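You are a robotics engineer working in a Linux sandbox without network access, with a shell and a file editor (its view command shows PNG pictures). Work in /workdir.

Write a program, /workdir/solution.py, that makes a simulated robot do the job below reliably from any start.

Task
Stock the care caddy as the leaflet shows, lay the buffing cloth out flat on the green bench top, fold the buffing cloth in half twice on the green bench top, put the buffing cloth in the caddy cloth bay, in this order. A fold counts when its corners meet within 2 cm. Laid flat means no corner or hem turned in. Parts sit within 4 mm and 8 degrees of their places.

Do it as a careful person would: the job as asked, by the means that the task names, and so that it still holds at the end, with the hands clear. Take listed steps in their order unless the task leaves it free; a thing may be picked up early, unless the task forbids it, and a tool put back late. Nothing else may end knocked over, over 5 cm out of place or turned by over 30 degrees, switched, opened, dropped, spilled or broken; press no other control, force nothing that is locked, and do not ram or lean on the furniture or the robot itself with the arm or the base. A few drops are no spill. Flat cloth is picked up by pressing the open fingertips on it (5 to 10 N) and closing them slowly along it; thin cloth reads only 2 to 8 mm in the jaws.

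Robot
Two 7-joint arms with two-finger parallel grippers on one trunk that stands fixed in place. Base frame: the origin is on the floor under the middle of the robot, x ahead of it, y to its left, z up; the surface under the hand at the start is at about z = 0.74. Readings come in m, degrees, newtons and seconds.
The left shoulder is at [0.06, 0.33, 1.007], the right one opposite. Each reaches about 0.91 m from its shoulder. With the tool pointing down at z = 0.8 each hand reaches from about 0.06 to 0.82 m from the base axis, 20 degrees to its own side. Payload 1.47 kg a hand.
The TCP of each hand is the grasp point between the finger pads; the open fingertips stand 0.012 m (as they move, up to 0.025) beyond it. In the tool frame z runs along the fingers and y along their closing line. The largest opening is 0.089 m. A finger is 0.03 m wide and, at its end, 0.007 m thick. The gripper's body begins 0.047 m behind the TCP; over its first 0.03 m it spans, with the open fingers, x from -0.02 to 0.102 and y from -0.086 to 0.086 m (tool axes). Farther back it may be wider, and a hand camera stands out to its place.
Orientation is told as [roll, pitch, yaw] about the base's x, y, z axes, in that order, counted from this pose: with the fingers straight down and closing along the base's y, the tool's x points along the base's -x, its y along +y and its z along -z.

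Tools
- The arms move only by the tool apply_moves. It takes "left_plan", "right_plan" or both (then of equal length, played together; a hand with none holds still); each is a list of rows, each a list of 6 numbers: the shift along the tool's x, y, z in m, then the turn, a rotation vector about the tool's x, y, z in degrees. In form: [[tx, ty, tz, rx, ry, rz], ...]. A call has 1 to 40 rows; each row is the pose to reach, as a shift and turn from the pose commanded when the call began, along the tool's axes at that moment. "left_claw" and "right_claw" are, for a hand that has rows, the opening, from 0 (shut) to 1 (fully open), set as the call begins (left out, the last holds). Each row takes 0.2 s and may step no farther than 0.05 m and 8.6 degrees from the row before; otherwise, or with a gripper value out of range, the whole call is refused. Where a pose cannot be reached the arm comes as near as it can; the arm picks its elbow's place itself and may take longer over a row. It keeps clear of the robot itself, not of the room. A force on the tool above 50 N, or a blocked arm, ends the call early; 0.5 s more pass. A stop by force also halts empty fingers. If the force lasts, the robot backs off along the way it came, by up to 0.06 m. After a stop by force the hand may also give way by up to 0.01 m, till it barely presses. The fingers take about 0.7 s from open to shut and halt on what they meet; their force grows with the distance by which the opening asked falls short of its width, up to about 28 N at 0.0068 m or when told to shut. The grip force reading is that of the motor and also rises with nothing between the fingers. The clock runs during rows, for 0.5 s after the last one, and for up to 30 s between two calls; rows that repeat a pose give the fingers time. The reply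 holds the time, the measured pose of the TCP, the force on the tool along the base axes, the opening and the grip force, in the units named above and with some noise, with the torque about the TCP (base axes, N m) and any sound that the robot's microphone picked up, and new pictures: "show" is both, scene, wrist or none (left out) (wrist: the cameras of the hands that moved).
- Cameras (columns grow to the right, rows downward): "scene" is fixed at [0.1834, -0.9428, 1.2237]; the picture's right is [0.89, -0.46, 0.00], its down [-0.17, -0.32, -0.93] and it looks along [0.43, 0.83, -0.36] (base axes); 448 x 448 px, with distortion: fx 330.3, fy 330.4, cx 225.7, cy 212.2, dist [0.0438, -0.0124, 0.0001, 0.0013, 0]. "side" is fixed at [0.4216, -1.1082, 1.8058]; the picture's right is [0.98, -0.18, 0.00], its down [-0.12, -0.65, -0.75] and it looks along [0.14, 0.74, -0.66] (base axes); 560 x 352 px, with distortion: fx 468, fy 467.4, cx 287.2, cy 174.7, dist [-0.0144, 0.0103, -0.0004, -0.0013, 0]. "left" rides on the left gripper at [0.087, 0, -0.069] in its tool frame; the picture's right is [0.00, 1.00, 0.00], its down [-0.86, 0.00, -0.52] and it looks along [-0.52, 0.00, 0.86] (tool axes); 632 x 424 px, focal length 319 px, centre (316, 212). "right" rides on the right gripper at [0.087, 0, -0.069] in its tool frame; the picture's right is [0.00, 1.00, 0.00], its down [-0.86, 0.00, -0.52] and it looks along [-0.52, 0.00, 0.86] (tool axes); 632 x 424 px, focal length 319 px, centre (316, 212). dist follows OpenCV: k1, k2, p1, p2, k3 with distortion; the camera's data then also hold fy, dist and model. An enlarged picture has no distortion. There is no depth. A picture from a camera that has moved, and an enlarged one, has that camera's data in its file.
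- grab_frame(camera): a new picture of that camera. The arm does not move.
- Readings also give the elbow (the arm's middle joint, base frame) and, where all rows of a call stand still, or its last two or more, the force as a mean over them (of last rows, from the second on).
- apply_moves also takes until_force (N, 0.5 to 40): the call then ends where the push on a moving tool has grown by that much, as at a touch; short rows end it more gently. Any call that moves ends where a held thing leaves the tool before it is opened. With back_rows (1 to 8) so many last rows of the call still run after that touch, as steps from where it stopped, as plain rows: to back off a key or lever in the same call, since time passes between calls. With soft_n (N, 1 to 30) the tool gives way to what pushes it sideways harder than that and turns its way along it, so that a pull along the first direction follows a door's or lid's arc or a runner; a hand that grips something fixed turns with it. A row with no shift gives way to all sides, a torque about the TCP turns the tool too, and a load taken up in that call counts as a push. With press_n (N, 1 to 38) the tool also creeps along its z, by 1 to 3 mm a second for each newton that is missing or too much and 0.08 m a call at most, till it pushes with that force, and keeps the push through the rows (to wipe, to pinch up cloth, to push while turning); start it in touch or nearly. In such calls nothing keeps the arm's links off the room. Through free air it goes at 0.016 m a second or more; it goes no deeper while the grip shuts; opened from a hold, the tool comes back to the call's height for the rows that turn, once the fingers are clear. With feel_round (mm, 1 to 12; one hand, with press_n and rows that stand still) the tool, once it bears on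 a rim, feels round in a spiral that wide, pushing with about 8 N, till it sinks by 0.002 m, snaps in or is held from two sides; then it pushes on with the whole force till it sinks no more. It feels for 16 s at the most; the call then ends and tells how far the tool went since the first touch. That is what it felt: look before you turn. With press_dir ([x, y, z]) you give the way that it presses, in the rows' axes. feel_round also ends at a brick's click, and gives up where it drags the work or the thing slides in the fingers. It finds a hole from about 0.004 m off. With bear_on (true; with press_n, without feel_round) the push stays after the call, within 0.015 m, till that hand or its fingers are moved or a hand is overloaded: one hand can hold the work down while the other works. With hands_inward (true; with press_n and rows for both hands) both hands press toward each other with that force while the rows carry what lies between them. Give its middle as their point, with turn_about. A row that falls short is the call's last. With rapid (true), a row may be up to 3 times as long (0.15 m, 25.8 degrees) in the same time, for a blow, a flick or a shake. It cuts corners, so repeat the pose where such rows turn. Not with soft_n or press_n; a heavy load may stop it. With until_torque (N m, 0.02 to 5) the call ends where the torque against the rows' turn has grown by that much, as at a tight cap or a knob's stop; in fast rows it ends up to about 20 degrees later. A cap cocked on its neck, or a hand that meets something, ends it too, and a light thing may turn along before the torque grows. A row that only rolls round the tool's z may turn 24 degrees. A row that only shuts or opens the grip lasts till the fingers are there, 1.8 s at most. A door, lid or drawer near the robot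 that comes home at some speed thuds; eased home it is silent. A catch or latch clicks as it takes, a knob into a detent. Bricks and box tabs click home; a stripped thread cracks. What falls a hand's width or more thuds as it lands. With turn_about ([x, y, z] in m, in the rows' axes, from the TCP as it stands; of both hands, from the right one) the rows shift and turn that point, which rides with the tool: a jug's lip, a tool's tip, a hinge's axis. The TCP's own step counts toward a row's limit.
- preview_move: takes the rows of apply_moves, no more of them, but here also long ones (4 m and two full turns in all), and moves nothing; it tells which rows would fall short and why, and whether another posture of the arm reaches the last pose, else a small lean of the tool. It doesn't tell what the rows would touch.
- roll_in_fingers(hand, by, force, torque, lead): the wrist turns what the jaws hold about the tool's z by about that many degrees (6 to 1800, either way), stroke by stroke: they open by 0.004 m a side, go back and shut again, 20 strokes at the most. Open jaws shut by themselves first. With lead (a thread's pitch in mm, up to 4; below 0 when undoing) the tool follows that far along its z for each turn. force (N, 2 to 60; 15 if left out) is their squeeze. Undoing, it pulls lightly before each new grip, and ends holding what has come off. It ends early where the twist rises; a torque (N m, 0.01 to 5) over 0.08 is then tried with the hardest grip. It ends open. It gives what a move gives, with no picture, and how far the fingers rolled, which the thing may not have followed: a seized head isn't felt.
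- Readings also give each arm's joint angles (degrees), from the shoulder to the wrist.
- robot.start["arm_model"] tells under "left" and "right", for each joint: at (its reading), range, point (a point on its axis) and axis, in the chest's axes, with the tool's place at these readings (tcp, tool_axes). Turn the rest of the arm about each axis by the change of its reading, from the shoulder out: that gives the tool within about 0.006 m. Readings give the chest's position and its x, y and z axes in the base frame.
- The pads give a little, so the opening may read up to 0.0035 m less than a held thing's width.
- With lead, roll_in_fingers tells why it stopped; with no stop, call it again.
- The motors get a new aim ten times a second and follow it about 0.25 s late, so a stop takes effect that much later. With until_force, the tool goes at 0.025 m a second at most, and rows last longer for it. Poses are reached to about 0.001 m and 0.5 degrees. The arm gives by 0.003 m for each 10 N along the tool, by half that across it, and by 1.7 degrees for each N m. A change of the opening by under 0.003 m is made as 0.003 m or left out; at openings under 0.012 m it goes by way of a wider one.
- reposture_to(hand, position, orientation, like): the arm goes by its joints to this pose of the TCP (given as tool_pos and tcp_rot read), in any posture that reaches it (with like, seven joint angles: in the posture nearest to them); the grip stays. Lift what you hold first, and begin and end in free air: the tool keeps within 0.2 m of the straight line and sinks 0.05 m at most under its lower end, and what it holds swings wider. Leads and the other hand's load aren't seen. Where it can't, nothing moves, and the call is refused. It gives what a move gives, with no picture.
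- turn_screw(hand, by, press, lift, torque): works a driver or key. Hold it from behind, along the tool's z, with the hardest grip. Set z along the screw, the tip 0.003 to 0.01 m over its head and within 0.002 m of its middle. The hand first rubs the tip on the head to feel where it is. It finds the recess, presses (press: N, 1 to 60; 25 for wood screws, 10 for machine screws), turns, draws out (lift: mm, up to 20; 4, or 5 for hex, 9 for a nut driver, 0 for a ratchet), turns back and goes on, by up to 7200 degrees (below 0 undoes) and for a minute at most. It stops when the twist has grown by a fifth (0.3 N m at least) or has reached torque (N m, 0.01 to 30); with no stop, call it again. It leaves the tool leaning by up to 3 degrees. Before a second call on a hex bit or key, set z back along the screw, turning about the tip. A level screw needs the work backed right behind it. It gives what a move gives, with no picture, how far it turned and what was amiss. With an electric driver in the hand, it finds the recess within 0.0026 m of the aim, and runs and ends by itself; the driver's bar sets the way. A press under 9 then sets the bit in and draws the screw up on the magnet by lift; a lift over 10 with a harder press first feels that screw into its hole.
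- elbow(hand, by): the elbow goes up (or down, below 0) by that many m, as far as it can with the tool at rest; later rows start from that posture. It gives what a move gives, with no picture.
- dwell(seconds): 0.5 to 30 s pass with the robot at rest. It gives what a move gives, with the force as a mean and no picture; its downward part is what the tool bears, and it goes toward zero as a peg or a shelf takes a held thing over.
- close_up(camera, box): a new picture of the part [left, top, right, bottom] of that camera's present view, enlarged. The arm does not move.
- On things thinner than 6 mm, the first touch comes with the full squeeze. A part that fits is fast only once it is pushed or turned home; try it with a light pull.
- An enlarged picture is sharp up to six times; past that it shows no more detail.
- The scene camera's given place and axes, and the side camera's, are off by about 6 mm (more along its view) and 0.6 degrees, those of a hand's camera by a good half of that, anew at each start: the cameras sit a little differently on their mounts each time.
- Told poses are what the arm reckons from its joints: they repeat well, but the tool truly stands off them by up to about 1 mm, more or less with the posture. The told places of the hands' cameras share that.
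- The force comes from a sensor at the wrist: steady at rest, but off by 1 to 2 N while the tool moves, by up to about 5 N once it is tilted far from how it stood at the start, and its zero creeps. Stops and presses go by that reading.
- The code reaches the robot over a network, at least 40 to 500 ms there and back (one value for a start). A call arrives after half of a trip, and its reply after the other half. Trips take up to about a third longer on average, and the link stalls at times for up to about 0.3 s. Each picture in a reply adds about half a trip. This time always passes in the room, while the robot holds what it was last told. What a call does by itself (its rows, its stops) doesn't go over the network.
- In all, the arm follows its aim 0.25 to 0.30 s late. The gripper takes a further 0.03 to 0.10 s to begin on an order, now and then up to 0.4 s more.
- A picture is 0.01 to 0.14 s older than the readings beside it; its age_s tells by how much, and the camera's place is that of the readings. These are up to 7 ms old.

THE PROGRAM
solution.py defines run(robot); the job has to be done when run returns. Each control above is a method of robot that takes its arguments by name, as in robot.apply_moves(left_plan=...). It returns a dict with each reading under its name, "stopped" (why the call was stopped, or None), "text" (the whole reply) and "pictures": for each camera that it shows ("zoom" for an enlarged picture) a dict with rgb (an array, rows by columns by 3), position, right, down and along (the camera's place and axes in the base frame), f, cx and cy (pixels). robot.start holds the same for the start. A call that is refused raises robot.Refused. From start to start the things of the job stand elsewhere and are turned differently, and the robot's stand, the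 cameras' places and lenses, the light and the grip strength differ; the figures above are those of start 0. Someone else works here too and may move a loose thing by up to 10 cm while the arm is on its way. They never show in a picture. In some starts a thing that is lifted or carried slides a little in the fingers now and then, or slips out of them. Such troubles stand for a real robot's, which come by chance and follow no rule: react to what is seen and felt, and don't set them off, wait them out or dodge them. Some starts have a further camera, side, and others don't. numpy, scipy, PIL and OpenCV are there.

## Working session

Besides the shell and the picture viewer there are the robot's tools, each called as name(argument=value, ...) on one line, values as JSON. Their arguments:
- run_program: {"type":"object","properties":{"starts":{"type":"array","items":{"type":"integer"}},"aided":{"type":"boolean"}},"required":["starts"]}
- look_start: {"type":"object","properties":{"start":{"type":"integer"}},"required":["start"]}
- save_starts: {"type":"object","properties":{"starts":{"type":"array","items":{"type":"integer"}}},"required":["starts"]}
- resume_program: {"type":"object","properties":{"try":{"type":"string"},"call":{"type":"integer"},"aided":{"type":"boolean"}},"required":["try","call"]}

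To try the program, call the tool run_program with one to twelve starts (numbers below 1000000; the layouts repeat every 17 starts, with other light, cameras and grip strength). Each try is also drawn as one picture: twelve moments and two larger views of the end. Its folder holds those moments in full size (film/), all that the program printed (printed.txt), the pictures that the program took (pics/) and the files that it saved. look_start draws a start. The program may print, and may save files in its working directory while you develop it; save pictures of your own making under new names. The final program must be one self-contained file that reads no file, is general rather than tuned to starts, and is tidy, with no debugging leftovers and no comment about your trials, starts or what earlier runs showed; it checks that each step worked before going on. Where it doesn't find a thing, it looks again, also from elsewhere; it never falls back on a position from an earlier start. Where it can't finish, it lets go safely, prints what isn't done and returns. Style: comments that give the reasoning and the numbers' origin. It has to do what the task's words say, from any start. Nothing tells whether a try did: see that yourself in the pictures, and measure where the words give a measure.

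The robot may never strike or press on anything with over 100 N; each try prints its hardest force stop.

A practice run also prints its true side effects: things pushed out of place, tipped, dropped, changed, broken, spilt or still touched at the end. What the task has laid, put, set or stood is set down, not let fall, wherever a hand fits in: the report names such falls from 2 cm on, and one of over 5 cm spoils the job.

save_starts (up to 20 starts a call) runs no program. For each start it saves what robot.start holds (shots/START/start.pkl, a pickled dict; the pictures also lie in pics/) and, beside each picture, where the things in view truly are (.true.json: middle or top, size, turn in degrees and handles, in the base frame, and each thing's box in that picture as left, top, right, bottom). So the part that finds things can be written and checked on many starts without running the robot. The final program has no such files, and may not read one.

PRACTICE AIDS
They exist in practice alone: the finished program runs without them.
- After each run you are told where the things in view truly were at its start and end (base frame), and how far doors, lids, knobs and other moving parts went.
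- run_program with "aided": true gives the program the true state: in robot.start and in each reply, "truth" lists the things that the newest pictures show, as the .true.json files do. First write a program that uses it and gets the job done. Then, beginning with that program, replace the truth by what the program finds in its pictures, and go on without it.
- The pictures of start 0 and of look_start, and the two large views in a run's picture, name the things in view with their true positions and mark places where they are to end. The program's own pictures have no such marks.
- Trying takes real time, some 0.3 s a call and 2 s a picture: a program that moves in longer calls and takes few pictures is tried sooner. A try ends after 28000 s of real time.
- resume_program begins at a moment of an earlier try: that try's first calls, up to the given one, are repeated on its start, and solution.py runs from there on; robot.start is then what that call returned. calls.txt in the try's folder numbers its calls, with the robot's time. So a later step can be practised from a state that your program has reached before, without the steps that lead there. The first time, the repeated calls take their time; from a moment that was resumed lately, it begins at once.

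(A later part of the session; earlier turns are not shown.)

```bash
cd /workdir; cat dev/e_stock.py
```

```text
# ---------------------------------------------------------------------------
# Stocking the caddy. The right hand does it all: only it reaches the pockets.
# ---------------------------------------------------------------------------
class Grasp:
    """A way to hold a part: the hand turned by `yaw` about the part's axis and
    tipped by `pitch` about its closing line, which leaves the pads flat on it.
    `pos` and `rot` are the hand's pose in the part's frame."""

    PLAY = 0.011        # the jaws come down this much wider than the part

    def __init__(self, part, yaw, pitch, low=False):
        shape = part.shape
        hold = max(shape.height - 0.06, 0.003) if low or part.upturned else part.hold       # 0.06 m is what the jaws take in
        self.part, self.yaw, self.pitch = part, yaw, pitch
        self.width = 2 * (shape.radius + np.abs(heading(yaw + 90)[:2]) @ shape.core)
        self.rot = attitude(yaw, pitch, yaw + 180)
        tip = tip_length(self.width)
        if part.upright():
            # The middle of what the pads touch lies on the part's axis, and no
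            # corner of a fingertip (0.016 m from its middle) comes lower than `hold`.
            behind = min(0.02, (shape.height - hold) / 2)
            height = hold + behind * -self.rot[2, 2] + 0.016 * abs(self.rot[2, 0])
            self.pos = height * UP - (tip - behind) * self.rot[:, 2]
        else:
            # On a part that lies, the lower corner of the fingertips stops 2 mm
            # over what it lies on (a part's own x then points down).
            rise = 0.002 + 0.016 * abs(self.rot[0, 0]) - shape.radius - shape.core[0]
            along = max(shape.height / 2, min(shape.height - 0.025, 0.05))      # room for the hand when it is stood up
            self.pos = np.array([-max(rise, -0.012), 0, along]) - tip * self.rot[:, 2]
        self.origin = None      # at the moment it was taken: a picture, the hand's pose and the part's
        self.home = None        # the hand's pose that puts the part down on a free place

    def hand_at(self, foot, axes):
        return foot + axes @ self.pos, axes @ self.rot

    def part_at(self, pos, rot):
        axes = rot @ self.rot.T
        return pos - axes @ self.pos, axes

    def correct(self, hand, part):
        """Take these poses of the hand and of the part for the grasp."""
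        self.pos, self.rot = (hand[0] - part[0]) @ part[1], part[1].T @ hand[1]

    def points(self):
        """The part's surface in the tool's frame."""
        mesh = self.part.shape.mesh[:, ::4]
        mesh = np.concatenate([mesh] + [mesh[:-1] + s * np.diff(mesh, axis=0) for s in (0.25, 0.5, 0.75)])
        return (mesh.reshape(-1, 3) - self.pos) @ self.rot


class Stocker:
    ENOUGH = 0.012      # more clearance than this is no better

    def __init__(self, bench):
        self.bench, self.rig = bench, bench.rig
        self.grasp = None       # while the jaws are shut on a part
        self.balks = 0          # how often in a row a part was not as it had seemed from afar

    def stock(self):
        """Fill the pockets in the leaflet's order. A part that slips, or that
        someone moves, is looked for and taken afresh."""
        for part in self.bench.parts:
            if part.pose is None:       # unseen, it could be knocked over
                with contextlib.suppress(Failed):
                    self.bench.hunt(part)
        for part in self.bench.parts:
            tries = 0
            while tries < 20 and not part.seated:
                try:
                    tries += 1
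                    self.stow(part)
                except (Failed, self.rig.robot.Refused) as trouble:
                    print(f"With the {part.name}: {trouble}.")
                    self.put_back()
                    self.bench.stand_back()
                    part.pose, part.seated, tries = None, False, tries + 3
            if not part.seated:
                raise Failed(f"the {part.name} is not in its pocket")

    def stow(self, part):
        """One move that brings a part nearer to its pocket."""
        bench = self.bench
        if part.pose is None:
            bench.hunt(part)
        # It may have dropped into its pocket, or half way.
        if part.over_pocket(bench.caddy) and not part.upturned and self.check_seat(part, 2):
            return
        grasp = None if part.askew or part.over_pocket(bench.caddy) or self.balks > 2 else self.plan(part)
        if grasp is None:
            self.shift(part)
        elif not self.pick(grasp):
            self.balks += 1
        elif not (self.insert(grasp) if part.upright() and not part.upturned else self.turn_by_quarter(grasp)):
            last = self.rig.pose("right")[0]
            self.put_back()
            if not bench.confirmed:
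                bench.check_caddy()
            bench.hunt(part, last)
        elif part.upturned:
            bench.hunt(part)
        elif part.over_pocket(bench.caddy):
            self.check_seat(part, 1)

    # -- choosing how to hold and turn --------------------------------------------
    def choose(self, part, options, opening):
        """Of (key, hand pose) options, the key of the one that is clearest of
        the neighbours and, that given, the least turn away; None if none fits."""
        points, now, rated = hand_points(opening), self.rig.pose("right")[1], []
        for key, pose in options:
            room = min(self.bench.clearance(points, [pose], part), self.ENOUGH)
            rated.append((room - 0.0006 * np.linalg.norm(rotvec(now.T @ pose[1])), room, key, pose))
        for _, room, key, (pos, rot) in sorted(rated, key=lambda r: -r[0]):
            if room > 0.0015 and self.rig.fits("right", [(pos, rot), (pos + 0.04 * UP, rot)]):
                return key
        return None

    def goal(self, grasp):
        """Where the part is to go, as a pose: into its pocket, turned in any way that fits. A fallen
        part is first stood on a free spot of the bench, and an upturned one is laid on its side there."""
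        part, caddy = grasp.part, self.bench.caddy
        if part.upturned:
            poses = [(spot + offset, axes @ turn(UP, np.radians(half - grasp.yaw))) for spot in self.bench.free_spots(part)
                     for offset, axes in part.stances(fallen=True)[::2] for half in (0, 180)]
        elif part.upright():
            foot, axes = part.seat(caddy)
            poses = [(foot, axes @ turn(UP, a)) for a in np.radians(np.arange(0, 360, 10 if part.round else 180))]
        else:
            spots = self.bench.free_spots(part)
            poses = [(foot, turn(UP, a)) for foot in spots for a in np.radians(np.arange(0, 360, 20))]
        return self.choose(part, [(pose, grasp.hand_at(*pose)) for pose in poses], grasp.width + 0.007)

    def grasps(self, part, pitches, play=Grasp.PLAY, low=False):
        """One after another, the grasps that fit where the part is; those pitches are for one that has to be turned."""
        if part.upright():
            yaws = range(0, 360, 10 if part.round else 90)
            sizes = pitches if part.upturned and not low else (0, 12, 24, 36)
            choices = [[(yaw, pitch) for yaw in yaws for pitch in {size, -size}] for size in sizes]
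        else:
            choices = [[(0, -size), (180, size)] for size in pitches]
        for choice in choices:
            grasps = [Grasp(part, *angles, low) for angles in choice]
            for width in sorted({round(g.width, 4) for g in grasps}):
                options = [(g, g.hand_at(*part.pose)) for g in grasps if round(g.width, 4) == width]
                for _ in range(2):
                    grasp = self.choose(part, options, width + play)
                    if grasp is None:
                        break
                    yield grasp
                    options = [option for option in options if option[0] is not grasp]

    def plan(self, part):
        """A grasp that fits both where the part is and where it is to go; or None. To stand
        a part up, the hand takes about half of the quarter turn before it, and half after."""
        return next((grasp for grasp in self.grasps(part, (55, 65, 45, 75)) if self.goal(grasp) is not None), None)

    def plan_shift(self, part):
        """A grasp, the opening for it, and the hand's pose that puts the part on a free spot, turned so that `plan` succeeds; or None."""
        (foot, axes), base = part.pose, at(part.block().centre, part.levels()[0])
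        grasps = [(grasp, grasp.width + play) for play in (0.026, 0.017, 0.008)
                  for grasp in itertools.islice(self.grasps(part, (90, 70, 110), play, low=True), 2)]
        for spot, angle in itertools.product(self.bench.free_spots(part), np.radians([0, 45, -45, 90, -90, 135, -135, 180])):
            part.pose = spot + turn(UP, angle) @ (foot - base), turn(UP, angle) @ axes
            goals = ((grasp, opening, grasp.hand_at(*part.pose)) for grasp, opening in grasps)
            found = next((goal for goal in goals if self.choose(part, [(goal, goal[2])], goal[1])), None)
            good, part.pose = found and self.plan(part), (foot, axes)
            if good:
                return found
        return None

    # -- picking ----------------------------------------------------------------
    def over(self, pose, height=HOVER):
        pose = at(pose[0], max(height, pose[0][2] + 0.03)), pose[1]
        return self.bench.leant("right", *pose) or pose

    def descend(self, grasp, opening):
        """Quickly to just over the part, then round it, slowly enough to stop
        at a touch. Gives the pose over it, and whether the hand was stopped."""
        rig, part = self.rig, grasp.part
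        pos, rot = grasp.hand_at(*part.pose)
        above = at(pos, part.levels()[1] + tip_length(opening) + 0.012), rot
        rig.play({"right": [self.over((pos, rot), rig.pose("right")[0][2]), above]})
        return above, rig.go("right", pos, rot, step=0.01, until_force=5)["stopped"]

    def shift(self, part):
        """Move a part that lies askew, or cannot be taken properly where it is, to a free spot of the bench."""
        bench, rig, self.balks = self.bench, self.rig, 0
        plan = self.plan_shift(part)
        if plan is None:
            return self.drag(part)
        grasp, opening, goal = plan
        bench.debug_seat("shift", part.key, grasp.yaw, grasp.pitch, opening, goal[0] * 1e3)
        bench.travel("right", self.over(grasp.hand_at(*part.pose)), grip=opening)
        if self.descend(grasp, opening)[1]:
            rig.go("right", rig.pose("right")[0] + 0.002 * UP)
        rig.grip("right", 0.0)
        self.grasp, grasp.home = grasp, goal
        self.put_back()
        bench.hunt(part, goal[0])

    def drag(self, part):
        """Where a wall or a neighbour leaves no room for a finger, the shut
        fingertips are pressed on the part and draw it into the open."""
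        bench, rig, (foot, axes), (low, high) = self.bench, self.rig, part.pose, part.levels()
        shadow = foot + part.shape.surface[0][::10] @ axes.T
        shadow[:, 2] = Caddy.TOP
        others = [other.block() for other in bench.parts if other is not part and other.pose is not None]
        if low < Caddy.TOP - 0.002:
            others.append(bench.caddy)

        def room(shift):
            """How far it would be from the others and the bench's edge; staying on its level counts for 0.02 m."""
            points = shadow + shift
            level = np.mean(bench.caddy.height(points) == bench.caddy.height(part.block().centre))
            return min([points[:, 0].min() - bench.front] + [other.distance(points).min() for other in others]) + 0.02 * level

        shift = max((0.035 * heading(a) for a in range(0, 360, 20)), key=lambda shift: room(shift / 2) + room(shift))
        top = at(part.block().centre - shift / 5, high)
        poses = [(top - tip_length(0.0) * rot[:, 2], rot) for lean in (0, 15) for toward in range(0, 360, 90 if lean else 360)
                 for rot in (attitude(yaw, lean, toward) for yaw in range(0, 360, 30))]
        poses = [pose for pose in poses if bench.clearance(hand_points(0.0), [(pose[0] + shift, pose[1])], part) > 0.003]
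        pose = self.choose(part, [(pose, pose) for pose in poses], 0.0)
        if pose is None or high - low > 0.04:
            raise Failed("the hand cannot get at it")
        bench.debug_seat("drag", part.key, shift * 1e3)
        bench.travel("right", self.over(pose), grip=0.0)
        rig.go("right", pose[0] + 0.025 * UP, pose[1])
        rig.go("right", pose[0] - 0.002 * UP, pose[1], step=0.005, until_force=3)
        rig.go("right", rig.pose("right")[0] + shift, step=0.005, press_n=3, anyway=True)
        self.release(0.0)
        bench.hunt(part)

    def pick(self, grasp):
        """Take the part. False if it is not where it was, or the way is not clear any more."""
        bench, rig, part = self.bench, self.rig, grasp.part
        opening, before = grasp.width + Grasp.PLAY, part.pose
        pos, rot = grasp.hand_at(*before)
        back = pos + (HOVER - pos[2]) / rot[2, 2] * rot[:, 2]       # from there a tipped hand has the part in sight too
        bench.travel("right", bench.leant("right", back, rot) or self.over((pos, rot)), grip=opening, hold=1)
        # After a balk it has only just been seen from elsewhere, and it is checked once more before the jaws shut.
        if part not in bench.note_parts(hand_view(rig, "right"), [p for p in bench.parts if not p.seated]) and not self.balks:
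            bench.hunt(part)
            return False
        if part.pose[1][:, 0] @ before[1][:, 0] < -0.7:      # the eraser looks alike from both ends
            part.pose = part.pose[0], turn(UP, np.pi) @ part.pose[1]
        pos, rot = grasp.hand_at(*part.pose)
        if (np.linalg.norm(part.pose[0] - before[0]) > 0.012 or np.abs(part.pose[1] - before[1]).max() > 0.3
                or bench.clearance(hand_points(opening), [(pos, rot)], part) < 0.0012):
            return False
        above, stopped = self.descend(grasp, opening)
        view = hand_view(rig, "right")
        pose, agreed = part.refine(view, view.free, part.pose, 0.005)
        self.debug0(locals())
        if not stopped and agreed > 0.3 and np.linalg.norm(pose[0] - part.pose[0]) < 0.003:
            rig.grip("right", 0.0)
            if abs(rig.opening("right") - grasp.width + 0.0015) < 0.004:
                self.note_grasp(grasp, (pose[0] + part.pose[0]) / 2)
                return True
            rig.grip("right", opening)
        rig.go("right", *above)
        return False

    def note_grasp(self, grasp, foot):
        """Record how the part sits in the jaws, which have drawn it to their middle."""
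        part, (pos, rot) = grasp.part, self.rig.pose("right")
        closing, axes = at(rot[:, 1], 0), part.pose[1]
        if not (part.round and part.upright()):
            axes = turn(UP, np.radians(bearing(closing) - bearing(axes @ grasp.rot[:, 1]))) @ axes
        foot = foot + closing * ((pos - foot) @ closing)
        # The pocket will be judged by the camera, so the middle is taken as that sees it.
        view = hand_view(self.rig, "right")
        shift = part.shape.fit(view, lambda v: (foot + v[0] * closing, axes), [0.0], view.free, prior=300)[0]
        part.pose = foot + np.clip(shift[0], -0.001, 0.001) * closing, axes
        grasp.correct((pos, rot), part.pose)
        grasp.origin, grasp.home = (view, (pos, rot), part.pose), (pos, rot)
        self.grasp, self.balks = grasp, 0
        self.debug_dy = shift[0]

    def holds(self, grasp, view):
        """Whether the part is still held well enough; the grasp is brought up to date.
        The camera rides with the hand, so unless the part has slid or turned between
        the pads, its edges and print are on the same pixels as when it was taken."""
        rig, shape = self.rig, grasp.part.shape
        if abs(rig.opening("right") - grasp.width + 0.0015) > 0.004:
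            return False
        first, (pos, rot), (foot, axes) = grasp.origin
        pivot = pos + (tip_length(grasp.width) - 0.012) * rot[:, 2]
        points, normals = foot + shape.surface[0] @ axes.T, shape.surface[1] @ axes.T
        points = points[(((first.pos - points) * normals).sum(1) > 0)
                        & (first.sample(first.free, first.project(points)) > 0.99)]
        before, after = first.sample(first.edges(), first.project(points)), view.edges()
        before = unit(before - before.mean())

        def moved(values):
            tipped = turn(rot[:, 1], values[1])
            return tipped, pivot - tipped @ (pivot + values[0] * axes[:, 2])

        def score(rows):
            pixels = first.project(np.array([points @ r.T + p for r, p in map(moved, rows)], np.float32))
            seen = view.sample(after, pixels)
            seen -= seen.mean(1, keepdims=True)
            return seen @ before / np.maximum(np.linalg.norm(seen, axis=1), 1e-6)

        trials = level_grid((-0.003, -0.2), (0.016, 0.2), (0.001, 0.02), 0).reshape(-1, 3)[:, :2]
        values, match = climb(score, trials[np.argmax(score(trials))], (0.0005, 0.01))
        still = score(np.zeros((1, 2)))[0]
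        self.debug(locals())
        if match < still + 0.1:
            values = np.zeros(2)
        # A plain part has few edges of its own, so a poor match counts against it only the first time.
        if match < (0.2 if grasp.part.doubted else 0.4) or values[0] > 0.014 or abs(values[1]) > 0.19:
            grasp.part.doubted = True
            return False
        tipped, shift = moved(values)
        grasp.correct((pos, rot), (tipped @ foot + shift, tipped @ axes))
        return True

    # -- carrying and putting down ------------------------------------------------
    def carry(self, grasp, goal):
        """Take the part to that pose, as low as the other things allow: it falls less if it slips."""
        bench, rig = self.bench, self.rig
        start, end = rig.pose("right"), grasp.hand_at(*goal)
        points = np.vstack([hand_points(grasp.width, 0.016), grasp.points()])
        needed = min(0.8 * bench.clearance(points, [end], grasp.part), self.ENOUGH)
        for raised in np.arange(0.006, 0.15, 0.012):
            path = [bench.leant("right", at(start[0], max(start[0][2], end[0][2] + raised)), start[1]),
                    bench.leant("right", end[0] + raised * UP, end[1]), end]
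            lifted = None if None in path else rig.way({"right": path[:1]}, lenient=True)[1]
            spins = lifted and rig.way({"right": path[1:]}, lifted, lenient=True)[0]
            if spins is not None:
                rows = rig.rows({"right": path[0]}, {"right": path[1:2]}, 0.008, 4.0, spins)["right"]
                if bench.clearance(points, rows, grasp.part) >= min(needed, 0.8 * bench.clearance(points, path[:1], grasp.part)):
                    return not (rig.go("right", *path[0], step=0.02)["stopped"]
                                or rig.play({"right": path[1:]}, step=0.03, hold=1)["stopped"])
        return False

    def insert(self, grasp):
        """Carry the part to its pocket and lower it in. False if it is still in the hand, or lost."""
        bench, rig, part = self.bench, self.rig, grasp.part
        goal = self.goal(grasp)
        if goal is None or not self.carry(grasp, (at(goal[0], Caddy.TOP + 0.016), goal[1])):
            bench.debug_seat('no carry',goal is None)
            return False
        # Pocket and part are seen by one camera from the same distance, so its errors and the arm's drop out.
        view = hand_view(rig, "right")
        if not self.holds(grasp, view):
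            return False
        part.pose = grasp.part_at(*rig.pose("right"))
        if not bench.recheck_caddy(view):
            return False
        seat, axes = part.seat(bench.caddy)[0], goal[1]
        if not part.round:
            axes = bench.caddy.axes() @ turn(UP, np.pi * (axes[:, 0] @ bench.caddy.axes()[:, 0] < 0))
        # The hand wanders by about 0.5 mm, so a part that catches on the rim gets a second
        # try at the same place, and then at places round it, as far apart as the pocket's play.
        misses = [np.zeros(3)] * 2 + [0.0015 * heading(a) for a in (0, 180, 60, 240, 120, 300)]
        misses += [0.003 * heading(a) for a in range(0, 360, 45)]
        for miss in misses if bench.confirmed else misses[:2]:
            above, down = (grasp.hand_at(at(seat + miss, z), axes) for z in (Caddy.TOP + 0.003, seat[2] - 0.003))
            rig.play({"right": [(at(rig.pose("right")[0], max(above[0][2], rig.pose("right")[0][2])), above[1]),
                                above]}, step=0.02)
            rig.go("right", *down, step=0.005, until_force=5)
            self.debug2(locals())
            if rig.opening("right") < grasp.width - 0.006:
                return False
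            # On the rim the rounded foot sinks by 4 mm at most.
            if grasp.part_at(*rig.pose("right"))[0][2] < Caddy.TOP - 0.008:
                self.release(grasp.width + 0.007)
                part.pose = seat, axes
                return True
        return False

    def turn_by_quarter(self, grasp):
        """In the air, turn a fallen part upright, or an upturned one onto its side; then set it on the bench."""
        rig, part = self.rig, grasp.part
        goal = self.goal(grasp)
        if goal is None:
            return False
        end, high = grasp.hand_at(*goal), self.bench.top(part) + part.shape.height / 2 + 0.04
        for pose in (self.over(rig.pose("right"), high), self.over(end, high), (end[0] + 0.02 * UP, end[1])):
            if not rig.prepare({"right": [pose]}) or rig.play({"right": [pose]}, step=0.025)["stopped"]:
                return False
        rig.go("right", end[0] - 0.005 * UP, end[1], step=0.005, until_force=4)
        self.release(grasp.width + 0.014)
        part.pose = goal
        return True

    def release(self, opening):
        """Open, and draw the hand straight up off the part."""
        self.rig.grip("right", opening)
        (pos, rot), self.grasp = self.rig.pose("right"), None
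        self.rig.insist({"right": [(pos + 0.04 * UP, rot), self.over((pos, rot), HOVER + 0.015)]}, hold=1)

    def put_back(self):
        """Set whatever is still in the jaws down on a free place. It may hang
        far lower than it was taken, so the hand feels its way down."""
        rig, grasp = self.rig, self.grasp
        if grasp is None:
            return
        (pos, rot), home = rig.pose("right"), grasp.home
        if np.linalg.norm((pos - home[0])[:2]) > 0.005 and rig.opening("right") > 0.005:
            if home[0][0] < self.bench.front + 0.045:       # from there it could topple off the bench
                places = [(at(spot, home[0][2]), home[1]) for spot in self.bench.free_spots(grasp.part)]
                home = self.choose(grasp.part, zip(places, places), grasp.width + Grasp.PLAY) or home
            high = max(self.bench.top(grasp.part) + grasp.part.shape.height * grasp.part.upright(), pos[2]) + 0.045
            for path in ([self.over((pos, rot), high)], [self.over(home, high)], [(home[0] + 0.04 * UP, home[1])]):
                if rig.opening("right") > 0.005:
                    rig.insist({"right": path}, step=0.025)
        if rig.opening("right") > 0.005:
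            rig.insist({"right": [(home[0] - 0.008 * UP, home[1])]}, step=0.01, until_force=4)
        grasp.part.pose = None
        self.release(max(rig.opening("right"), grasp.width) + Grasp.PLAY)

    def check_seat(self, part, proofs):
        """Whether the part stands in its pocket, as seen from so many sides; if not, find where it is."""
        bench, rig = self.bench, self.rig
        for yaw in (None, 200, 100, 290)[proofs - 1:]:
            part.pose, part.seated = part.seat(bench.caddy), True
            if yaw is not None:
                bench.travel("right", self.over((part.pose[0], attitude(yaw)), HOVER + 0.015), grip=0.05, hold=1)
            view = hand_view(rig, "right")
            bench.recheck_caddy(view)
            proofs -= bench.shows_seated(view, part)
            if not proofs:
                return True
        part.seated = False
        bench.hunt(part)
        return False
```

```bash
cd /workdir; cat dev/d_bench.py; cat dev/t_plan.py
```

```text
# ---------------------------------------------------------------------------
# What is known of the room, and getting about in it
# ---------------------------------------------------------------------------
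HOVER = 0.90        # TCP height at which the fingertips clear the tallest bottle by 0.02 m


class Bench:
    """Looks round, keeps track of the things, and takes the hands from place to place."""

    def __init__(self, robot):
        self.rig = Rig(robot)
        self.steps = leaflet_steps()
        self.parts = sum(self.steps, [])
        self.caddy = self.leaflet = self.front = None
        self.confirmed = True       # whether the caddy's pose fitted the last picture that it was checked in
        self.views = [hand_view(self.rig, hand, robot.start) for hand in HANDS]
        self.map_room()

    # -- the room ---------------------------------------------------------------
    def map_room(self):
        """The bench's edges, the leaflet and the caddy, from the pictures so far."""
        front, left = green_edges(self.views)
        self.front = self.front if front is None else front
        if left is not None:
            self.rig.wall_y = left - 0.012      # the edge is good to that much
        self.leaflet = Leaflet.find(self.views)
        self.rig.obstacles = [] if self.leaflet is None else Leaflet.blocks(self.leaflet)
        self.caddy = self.caddy or Caddy.find(self.views)

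    def get_ready(self):
        """The hands start with joint 7 near its end, where the elbows would swing out. The left elbow has
        to pass the upright to get to its place; with the hand high and well out, that swings it least."""
        rig = self.rig
        rig.play({"left": [(at((0.48, rig.pose("left")[0][1]), 1.07), attitude(150))],
                  "right": [(rig.pose("right")[0], attitude(-120))]})
        for hand in HANDS:
            rig.swing_elbow(hand)

    def look_round(self):
        """Get the arms ready, find the caddy and measure the cameras' mounts on it."""
        rig = self.rig
        self.get_ready()
        if rig.wall_y is None:
            self.views.append(self.look_from("left", [(rig.pose("left")[0], attitude(90))]))
            self.map_room()
        self.park("left")
        for spot in ((0.55, -0.15), (0.55, 0.1), (0.5, -0.4)):
            if self.caddy is None:
                self.views.append(self.overview("right", spot, 0.42))
                self.map_room()
        if self.caddy is None:
            raise Failed("the caddy is not to be seen")
        self.calibrate()
        self.views.append(self.overview("right", self.caddy.point((-0.10, 0.06), BENCH), 0.42))
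        self.map_room()
        for part in self.parts:
            best = 0.0
            for view in self.views[::-1]:
                pose, value = part.find(view, self.mask(view, part), self.floor()) if best < 0.6 else (None, 0)
                if pose is not None and value > best:
                    part.pose, best = pose, value

    def calibrate(self):
        """Pockets leave 1 mm of play and the camera's place is told to 3.5 mm only.
        Seen from three sides, the caddy's edges give both its pose and that error."""
        centre = self.caddy.point((0, -0.08), HOVER + 0.01)
        azimuth = bearing(centre - self.rig.chain["right"].shoulder)
        views = [self.look_from("right", [self.leant("right", centre - back * heading(yaw), attitude(yaw))
                                          for back in (0.0, 0.03, -0.03, 0.06)])
                 for yaw in azimuth + np.array([290, 180, 70])]
        self.caddy = Caddy.find(views, self.caddy.pose[:2])
        if self.caddy is None:
            raise Failed("the caddy is not to be seen")
        self.caddy.fit(views)
        self.rig.mount["right"] = self.caddy.fit(views, mount=np.zeros(6))
        self.views[HANDS.index("right")].seat(self.rig.mount["right"])
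        self.views += views

    # -- getting about ----------------------------------------------------------
    def leant(self, hand, pos, rot):
        """The pose, with the fingers leant outward (or, close by, inward) as
        far as the arm's reach needs; or None."""
        outward = at(pos - self.rig.chain[hand].shoulder, 0)
        for lean in np.radians([0, 10, 20, 30]) * np.sign(np.linalg.norm(outward) - 0.45):
            pose = pos, turn(np.cross(unit(outward), UP), lean) @ rot
            if self.rig.fits(hand, [pose]):
                return pose
        return None

    def travel(self, hand, pose, **options):
        """Go to a pose above the things on the bench; if the straight way is barred,
        by way of a point where the arm and the wrist are in the middle of their ranges."""
        rig, shoulder = self.rig, self.rig.chain[hand].shoulder
        pos, rot = rig.pose(hand)
        # Toward the middle of its reach an arm always has more room.
        ease = unit(at(pos - shoulder, 0)) * np.sign(0.5 - np.linalg.norm((pos - shoulder)[:2]))
        if pos[2] < HOVER - 0.05:
            rig.insist({hand: [self.leant(hand, at(pos, HOVER), rot) or (at(pos, HOVER), rot)]},
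                       {hand: [(at(pos + 0.08 * ease, HOVER), rot)]})

        def via(end, height):
            azimuth = bearing(end[0] - shoulder)
            point = at(shoulder + 0.42 * heading(azimuth), max(end[0][2], height))
            point[1] = min(point[1], (rig.wall_y or 1) - 0.2)
            return point, attitude(azimuth + 180)

        for _ in range(3):
            usual = rig.swing_elbow(hand, tolerance=25 if hand == "right" else 60)
            start = rig.pose(hand)
            paths = [[pose]] + [[via(end, height) for end in ends] + [pose]
                                for height in (0.98, 1.12) for ends in ([pose], [start], [start, pose])]
            path = next((path for path in paths if usual and rig.prepare({hand: path})), None)
            if path is not None or not rig.fits(hand, [pose]):
                break
            # It is boxed in at the edge of its range.
            self.debug_seat("BOXED", hand)
            middle = via(start, 1.1)[0], attitude(bearing(-start[1][:, 0]))
            rig.insist({hand: [between(start, middle, 0.5, 0)[:2]]}, {hand: [(start[0] + 0.08 * ease, start[1])]},
                       step=0.015, degrees=4)
        reply = rig.play({hand: path or [pose]}, **options)
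        if reply["stopped"] or np.linalg.norm(rig.pose(hand)[0] - pose[0]) > 0.01:
            raise Failed(f"the {hand} hand did not get to {np.round(pose[0], 3)}")

    def park(self, hand):
        """Out of the other hand's way and sight."""
        y = min(0.48, (self.rig.wall_y or 0.45) - 0.11) if hand == "left" else -0.42
        pos = np.array([0.38, y, 1.0])
        if np.linalg.norm(self.rig.pose(hand)[0] - pos) > 0.02:
            self.travel(hand, (pos, attitude(180)), grip=0.03)
            self.rig.swing_elbow(hand, tolerance=30)

    def stand_back(self):
        """Park both hands. Either may be in the other's way at first."""
        for hand in ("right", "left") * 2:
            with contextlib.suppress(Failed, self.rig.robot.Refused):
                self.park(hand)

    def look_from(self, hand, poses):
        """A picture from the first of these poses that the arm can take."""
        for pose in poses:
            if pose is not None and self.rig.fits(hand, [pose]):
                self.travel(hand, pose, hold=1)
                return hand_view(self.rig, hand)
        raise Failed(f"the {hand} hand cannot get its camera there")

    def overview(self, hand, spot, height, yaws=(180, 150, 210, 120, 240), lean=18):
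        """A picture from `height` above the bench, nearly straight down on the spot."""
        poses = []
        for back in (0.0, 0.05, 0.1, 0.15):
            for yaw in yaws:
                rot = attitude(yaw, lean, yaw + 180)
                eye = at(spot, BENCH + height) - (back, 0, 0)
                poses.append((eye - rot @ CAMERA_AT, rot))
        return self.look_from(hand, poses)

    # -- the things -------------------------------------------------------------
    def floor(self, near=None, radius=0.0):
        """Points 4 mm apart where a loose part can be: on the bench, on the caddy or in its bay."""
        points = level_grid(*REACHED, 0.004, BENCH).reshape(-1, 3)
        if near is not None:
            points = points[np.linalg.norm(points[:, :2] - near[:2], axis=1) < radius]
        # The bench goes on 0.02 m in front of its green top.
        keep = ((points[:, 0] > (self.front or 0) - 0.015) & (points[:, 1] < (self.rig.wall_y or 1))
                & (np.abs(points[:, 1] - self.caddy.pose[1] - 0.1) < 0.5))
        for block in self.rig.obstacles:
            keep &= block.distance(points) > 0.006
        points[:, 2] = self.caddy.height(points)
        return points[keep]

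    def mask(self, view, but=None):
        """The picture without the leaflet, and without the parts that stand in front of `but`."""
        def away(part):
            return np.inf if part is None or part.pose is None else np.linalg.norm((part.pose[0] - view.pos)[:2])

        bodies = [block.points() for block in self.rig.obstacles]
        if but is not None and but.shape.main in ("grey", "white") and self.front is not None:
            # Past the bench's front, the room's floor is grey too, and the robot's own stand is white.
            bodies.append(level_grid((self.front - 0.62, -1), (self.front, 1), 0.04, BENCH).reshape(-1, 3))
        for part in self.parts:
            if away(part) < away(but):
                bodies += part.shape.bodies(*part.pose)
        return view.without(bodies, margin=2)

    def note_parts(self, view, parts, fallen=False):
        """Update these parts' poses from a picture; gives those that it shows."""
        shown = []
        for part in parts:
            mask, found = self.mask(view, part), (None, 0)
            if part.pose is not None:
                middle = part.block().centre
                found = part.find(view, mask, self.floor(middle, 0.012), not part.upright())
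            if found[0] is None:
                found = max((part.find(view, mask, self.floor(), f) for f in {False, fallen}), key=lambda r: r[1])
            if found[0] is not None:
                part.pose, part.askew = found[0], False
                shown.append(part)
        return shown

    def hunt(self, part, last=None):
        """Look for a part, standing, fallen or upside down, from one place after another."""
        last = last if part.pose is None else part.pose[0]
        part.pose, guesses = None, []
        if part.upturned:
            part.turn_over()
        spots = [self.caddy.point(xy, BENCH) for xy in ((-0.15, -0.08), (-0.1, 0.25), (0.05, -0.15))]
        for yaws in ((180, 150, 210), (100, 120, 80), (270, 250, 290)):
            for spot in ([] if last is None else [last + 0.09 * heading(yaws[0] + 180)]) + spots:
                try:
                    view = self.overview("right", spot, 0.34, yaws, lean=8)
                except Failed:
                    continue
                self.note_parts(view, [p for p in self.parts if p is not part and not p.seated])
                if self.note_parts(view, [part], fallen=True):
                    return self.look_closer(part)
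                if part.reverse:
                    part.turn_over()
                    if self.note_parts(view, [part]):
                        return
                    part.turn_over()
                guesses += [part.find(view, self.mask(view, part), self.floor(), fallen, 0.12) for fallen in (False, True)]
        # Leaning on something, it fits no stance well; but it shows best in the same place from several sides.
        guesses = [(value, pose, part.shape.block(*pose).centre) for pose, value in guesses if pose is not None]
        support = [value + sum(v for v, _, other in guesses if np.linalg.norm((other - centre)[:2]) < 0.025) for value, _, centre in guesses]
        if max(support, default=0) < 0.9:
            raise Failed(f"the {part.name} is not to be seen")
        part.pose, part.askew = guesses[np.argmax(support)][1], True

    def look_closer(self, part):
        """From above, a part that stands may look much like one that lies, and one on the caddy like one
        beside it. A close picture from another side settles that."""
        middle = part.block().centre
        with contextlib.suppress(Failed):
            view = self.look_from("right", [self.leant("right", at(middle, HOVER + 0.015), attitude(yaw)) for yaw in (230, 130, 180)])
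            pose, _ = max((part.find(view, self.mask(view, part), self.floor(middle, 0.05), fallen) for fallen in (False, True)),
                          key=lambda found: found[1])
            part.pose = part.pose if pose is None else pose

    def top(self, but):
        """The height of the highest thing other than that part."""
        return max([Caddy.TOP] + [part.levels()[1] for part in self.parts if part is not but and part.pose is not None])

    def clearance(self, points, poses, but=None):
        """The least distance of these points, taken to each of the poses, from the
        other things. The caddy and the bench count 0.01 m more: nothing there tips over."""
        points = np.vstack([pos + points @ rot.T for pos, rot in poses])
        blocks = self.rig.obstacles + [p.block() for p in self.parts if p is not but and p.pose is not None]
        firm = min(self.caddy.distance(points).min(), points[:, 2].min() - BENCH)
        return min([block.distance(points).min() for block in blocks] + [firm + 0.01 * (firm > 0.001)])

    def free_spots(self, part):
        """A few places on the green top, near the part, that are well clear of everything else."""
        points = level_grid((self.front + 0.05, self.caddy.pose[1] - 0.2),
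                            (self.caddy.pose[0] + 0.05, self.caddy.pose[1] + 0.35), 0.02, BENCH).reshape(-1, 3)
        blocks = self.rig.obstacles + [p.block() for p in self.parts if p is not part and p.pose is not None]
        cloth = points[sum(view.sample(view.paint("orange"), view.project(points)) for view in self.views) > 0.5]
        room = np.min([block.distance(points) for block in blocks + [self.caddy]]
                      + [points[:, 0] - self.front, cdist(points, cloth).min(1, initial=1) - 0.01], 0)
        merit = np.minimum(room, 0.07) - 0.1 * np.linalg.norm(points - part.pose[0], axis=1)
        spots = []
        for point in points[np.argsort(-merit)]:
            if len(spots) < 4 and all(np.linalg.norm(point - spot) > 0.05 for spot in spots):
                spots.append(point)
        return spots

    def recheck_caddy(self, view):
        """Fit the caddy's pose afresh to a close picture. False, with the caddy
        found anew, if it is not where it was."""
        filled, mask = [p.key for p in self.parts if p.seated], self.mask(view)

        def guesses():
            """Where it was; where the colours put it; and places round about, since a fit draws in from some 5 mm only."""
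            yield self.caddy.pose
            yield (Caddy.find([view], self.caddy.pose[:2]) or self.caddy).pose
            for radius, count in ((0.008, 6), (0.016, 12)):
                yield from (self.caddy.pose + radius * heading(360 * k / count) for k in range(count))

        for pose in guesses():
            fresh = Caddy(pose)
            fresh.fit([view], [mask], filled)
            if fresh.misfit < 0.6:
                break
        moved = np.linalg.norm((fresh.pose - self.caddy.pose) * (1, 1, 0.1))
        self.confirmed = fresh.misfit < 0.6
        if self.confirmed:
            self.caddy = fresh
            for part in self.parts:
                part.pose = part.seat(fresh) if part.seated else part.pose
        return moved < 0.004 or not self.confirmed

    def check_caddy(self):
        """Look whether someone has moved the caddy; if so, look again where it is now."""
        self.park("left")
        for _ in range(3):
            if self.recheck_caddy(self.overview("right", self.caddy.point((0, 0), BENCH), 0.38)):
                return

    def shows_seated(self, view, part):
        """Whether the part's edges above the rim are where they are when it stands in its pocket."""
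        seat, mask = part.seat(self.caddy), self.mask(view, part)
        pose, agreed = part.refine(view, mask, seat, 0.004, part.depth + 0.001)
        likeness = part.shape.likeness(view, pose[0][None], pose[1], mask, part.depth + 0.001)[0]
        self.debug_seat(part.key,(pose[0]-seat[0])*1e3,round(agreed,2),round(likeness,2))
        return agreed > 0.4 and likeness > (0.08 if agreed > 0.65 else 0.2) and np.linalg.norm(pose[0] - seat[0]) < 0.0025
import os
exec(open('/workdir/dev/fake.py').read())
VAR=eval(os.environ.get("VAR","{'left':2}")); Cloth.variant=lambda s,k,d:VAR.get(k,d)
def dbg(s,tag,hands,*a):
    if tag in('chose','fold','away','wipe','again','trail','join','shift'): print(' ',tag,*[(np.array(x)*1e3).round().astype(int).tolist() for x in (a if tag=='wipe' else a[-1:])],end='')
    if tag=='felt': print(' FELT',end='')
    if tag=='stretched': print(' span%.2f'%(s.rig.pose('left')[0][1]-s.rig.pose('right')[0][1]),end='')
    if tag in('shut','scoop','laid','trailed'): print('  ',*[f"{h[0]}:yaw{bearing(-s.rig.pose(h)[1][:,0])%360:.0f} ln{np.degrees(np.arccos(-s.rig.pose(h)[1][2,2])):.0f} sw{np.degrees(Chain.swivel(s.rig.chain[h].forward(s.rig.joints()[h])[2])):.0f}" for h in hands],end='')
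Cloth.debug=dbg
def mk(poly,only=None):
    c=np.mean(poly,0); R=attitude(180); v=View(dict(rgb=np.full((600,600,3),100,np.uint8),f=500,cx=300,cy=300,position=at(c,1.24),right=[0,-1,0],down=[-1,0,0],along=[0,0,-1]))
    px=np.zeros((600,600),np.uint8); cv2.fillPoly(px,[v.project(np.array([at(p,BENCH) for p in poly])).round().astype(np.int32)],1)
    o=Outline(v,px,v.free,BENCH+0.002); T=o.tips()
    if only is not None:
        T=[t for t in T if min(np.linalg.norm(t.point-poly[i]) for i in only)<0.02]
        for t in T: t.merit=0.9
    o.tips=lambda:T; return o
Bench.recheck_caddy=lambda s,v:True; hand_view0=hand_view
def hand_view(rig,hand,reply=None): return hand_view0(rig,hand,reply) if reply else hand_view0(rig,hand,rig.robot.start)
W=os.environ.get('W','dlwf')
for n in map(int,sys.argv[1:]):
    r,b,g=setup(n); c=Cloth(b); print('\nstart',n,round(c.front,3),round(c.right,3),b.leaflet,end='')
    def look():
        h=c.hover(c.spot); P=g.pose(h); print(' view',h[0],(P[0]+P[1]@CAMERA_AT-c.spot)[:2].round(2),end='')
    def step(name,f,w=0.003):
        t=time.time(); t1=r.t; k=r.rep; print('\n ',name,end=''); r.least=w
        try: look(); x=f()
        except Failed as e: import traceback; print(' FAILED',e,[f.name for f in traceback.extract_tb(e.__traceback__)][2:],end=''); c.holding=[]
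        else: print(' ->',x,end='')
        print(f' cpu{time.time()-t:.1f} sim{r.t-t1:.0f} rep{r.rep-k}',end='')
    h=at(r.T['buffing cloth']['centre'],BENCH); m=c.middle; S=SIDE/2
    H=[h+(0.03,0.12,0),h+(-0.06,0.02,0),h+(-0.02,-0.1,0),h+(0.06,-0.02,0)]
    if 'd' in W:
        for k,sd in ((0,1),(1,-1),(2,1),(3,-1),('bay',1)):
            bay=b.caddy.point(Caddy.BAY,BENCH)
            step('draw',lambda:c.draw_out(mk(H,[k]) if k!='bay' else mk([bay+0.07*np.array(v) for v in ((1,1,0),(1,-1,0),(-1,-1,0),(-1,1,0))],[2])))
            if not c.holding: continue
            hd=at(c.fingertip('left'),BENCH); u=c.way; t=hd-0.35*u; v=np.cross(UP,u)*sd; B=hd-0.2*u+0.07*v; t=t+(k==2)*0.07*u+0.02*v
            D=[hd,B,t,t+0.15*u-0.05*v]
            step('tail',lambda:c.take_second(mk(D,[2])))
            if c.holding==['right']:
                p=at(c.fingertip('right'),BENCH); A=p+((-0.2,0.17,0),(-0.25,0.09,0))[k==2]
                step('apex',lambda:c.take_second(mk([p+(0.02,-0.03,0),p+(0.02,0.35,0),A],[2])))
            print(' holding',c.holding,end=''); c.set_down()
    C=[m+(-S,S,0),m+(-S,-S,0),m+(S,-S,0),m+(S,S,0)]
    for nm,only in (('near',(0,1)),('far',(2,3)))*('l' in W): step(nm,lambda:c.lay_out(mk(C,only)))
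    def rect(t,w,a,b): u=np.cross(w,UP); return [t+i*a/2*w+j*b/2*u for i,j in ((1,1),(1,-1),(-1,-1),(-1,1))]
    def wp(fl):
        o=mk(C); o.flaps=lambda:fl; c.wiped=[]; return c.wipe(o)
    def sh(o): c.shifts=0; return c.shift(o,0.022)
    if 's' in W:
        for d,a in (((-0.07,0,0),0),((0.08,0.04,0),10),((0,-0.04,0),-20),((0.05,0.1,0),30)): step('shift',lambda:sh(mk(rect(m+d,heading(a),SIDE,SIDE))))
    if 'w' in W:
        step('wipefar',lambda:wp([(m+(S-0.08,s*(S-0.04),0),0) for s in (1,-1)]))
        step('wipenear',lambda:wp([(m+(-S+0.06,s*(S-0.04),0),180) for s in (1,-1)]))
        for i in range(4): step('wipec%d'%i,lambda:wp([(m+0.72*(C[i]-m),bearing(C[i]-m))]))
    if 'f' in W:
      for a in eval(os.environ.get('A','[0]')):
        w=heading(a); c.folds=0; step('fold1',lambda:c.fold(mk(rect(m+(float(os.environ.get('DX',0)),0,0),w,SIDE,SIDE))))
        if c.folds==1:
            step('turn',lambda:sh(mk(rect(c.spot,heading(a/2),S,SIDE))))
            step('fold2',lambda:c.fold_again(mk(rect(m,heading(90+a/2),S,SIDE))),0.005)
        if c.folds==2:
            step('felt',lambda:c.stacked(mk(rect(c.spot,w,S,S))),0.0)
            step('bay',lambda:c.put_away(mk(rect(c.spot,w,S,S))),0.01)
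            step('felt',lambda:c.stacked(mk(rect(c.spot,heading(np.degrees(b.caddy.pose[2])),S,S))),0.0)
```

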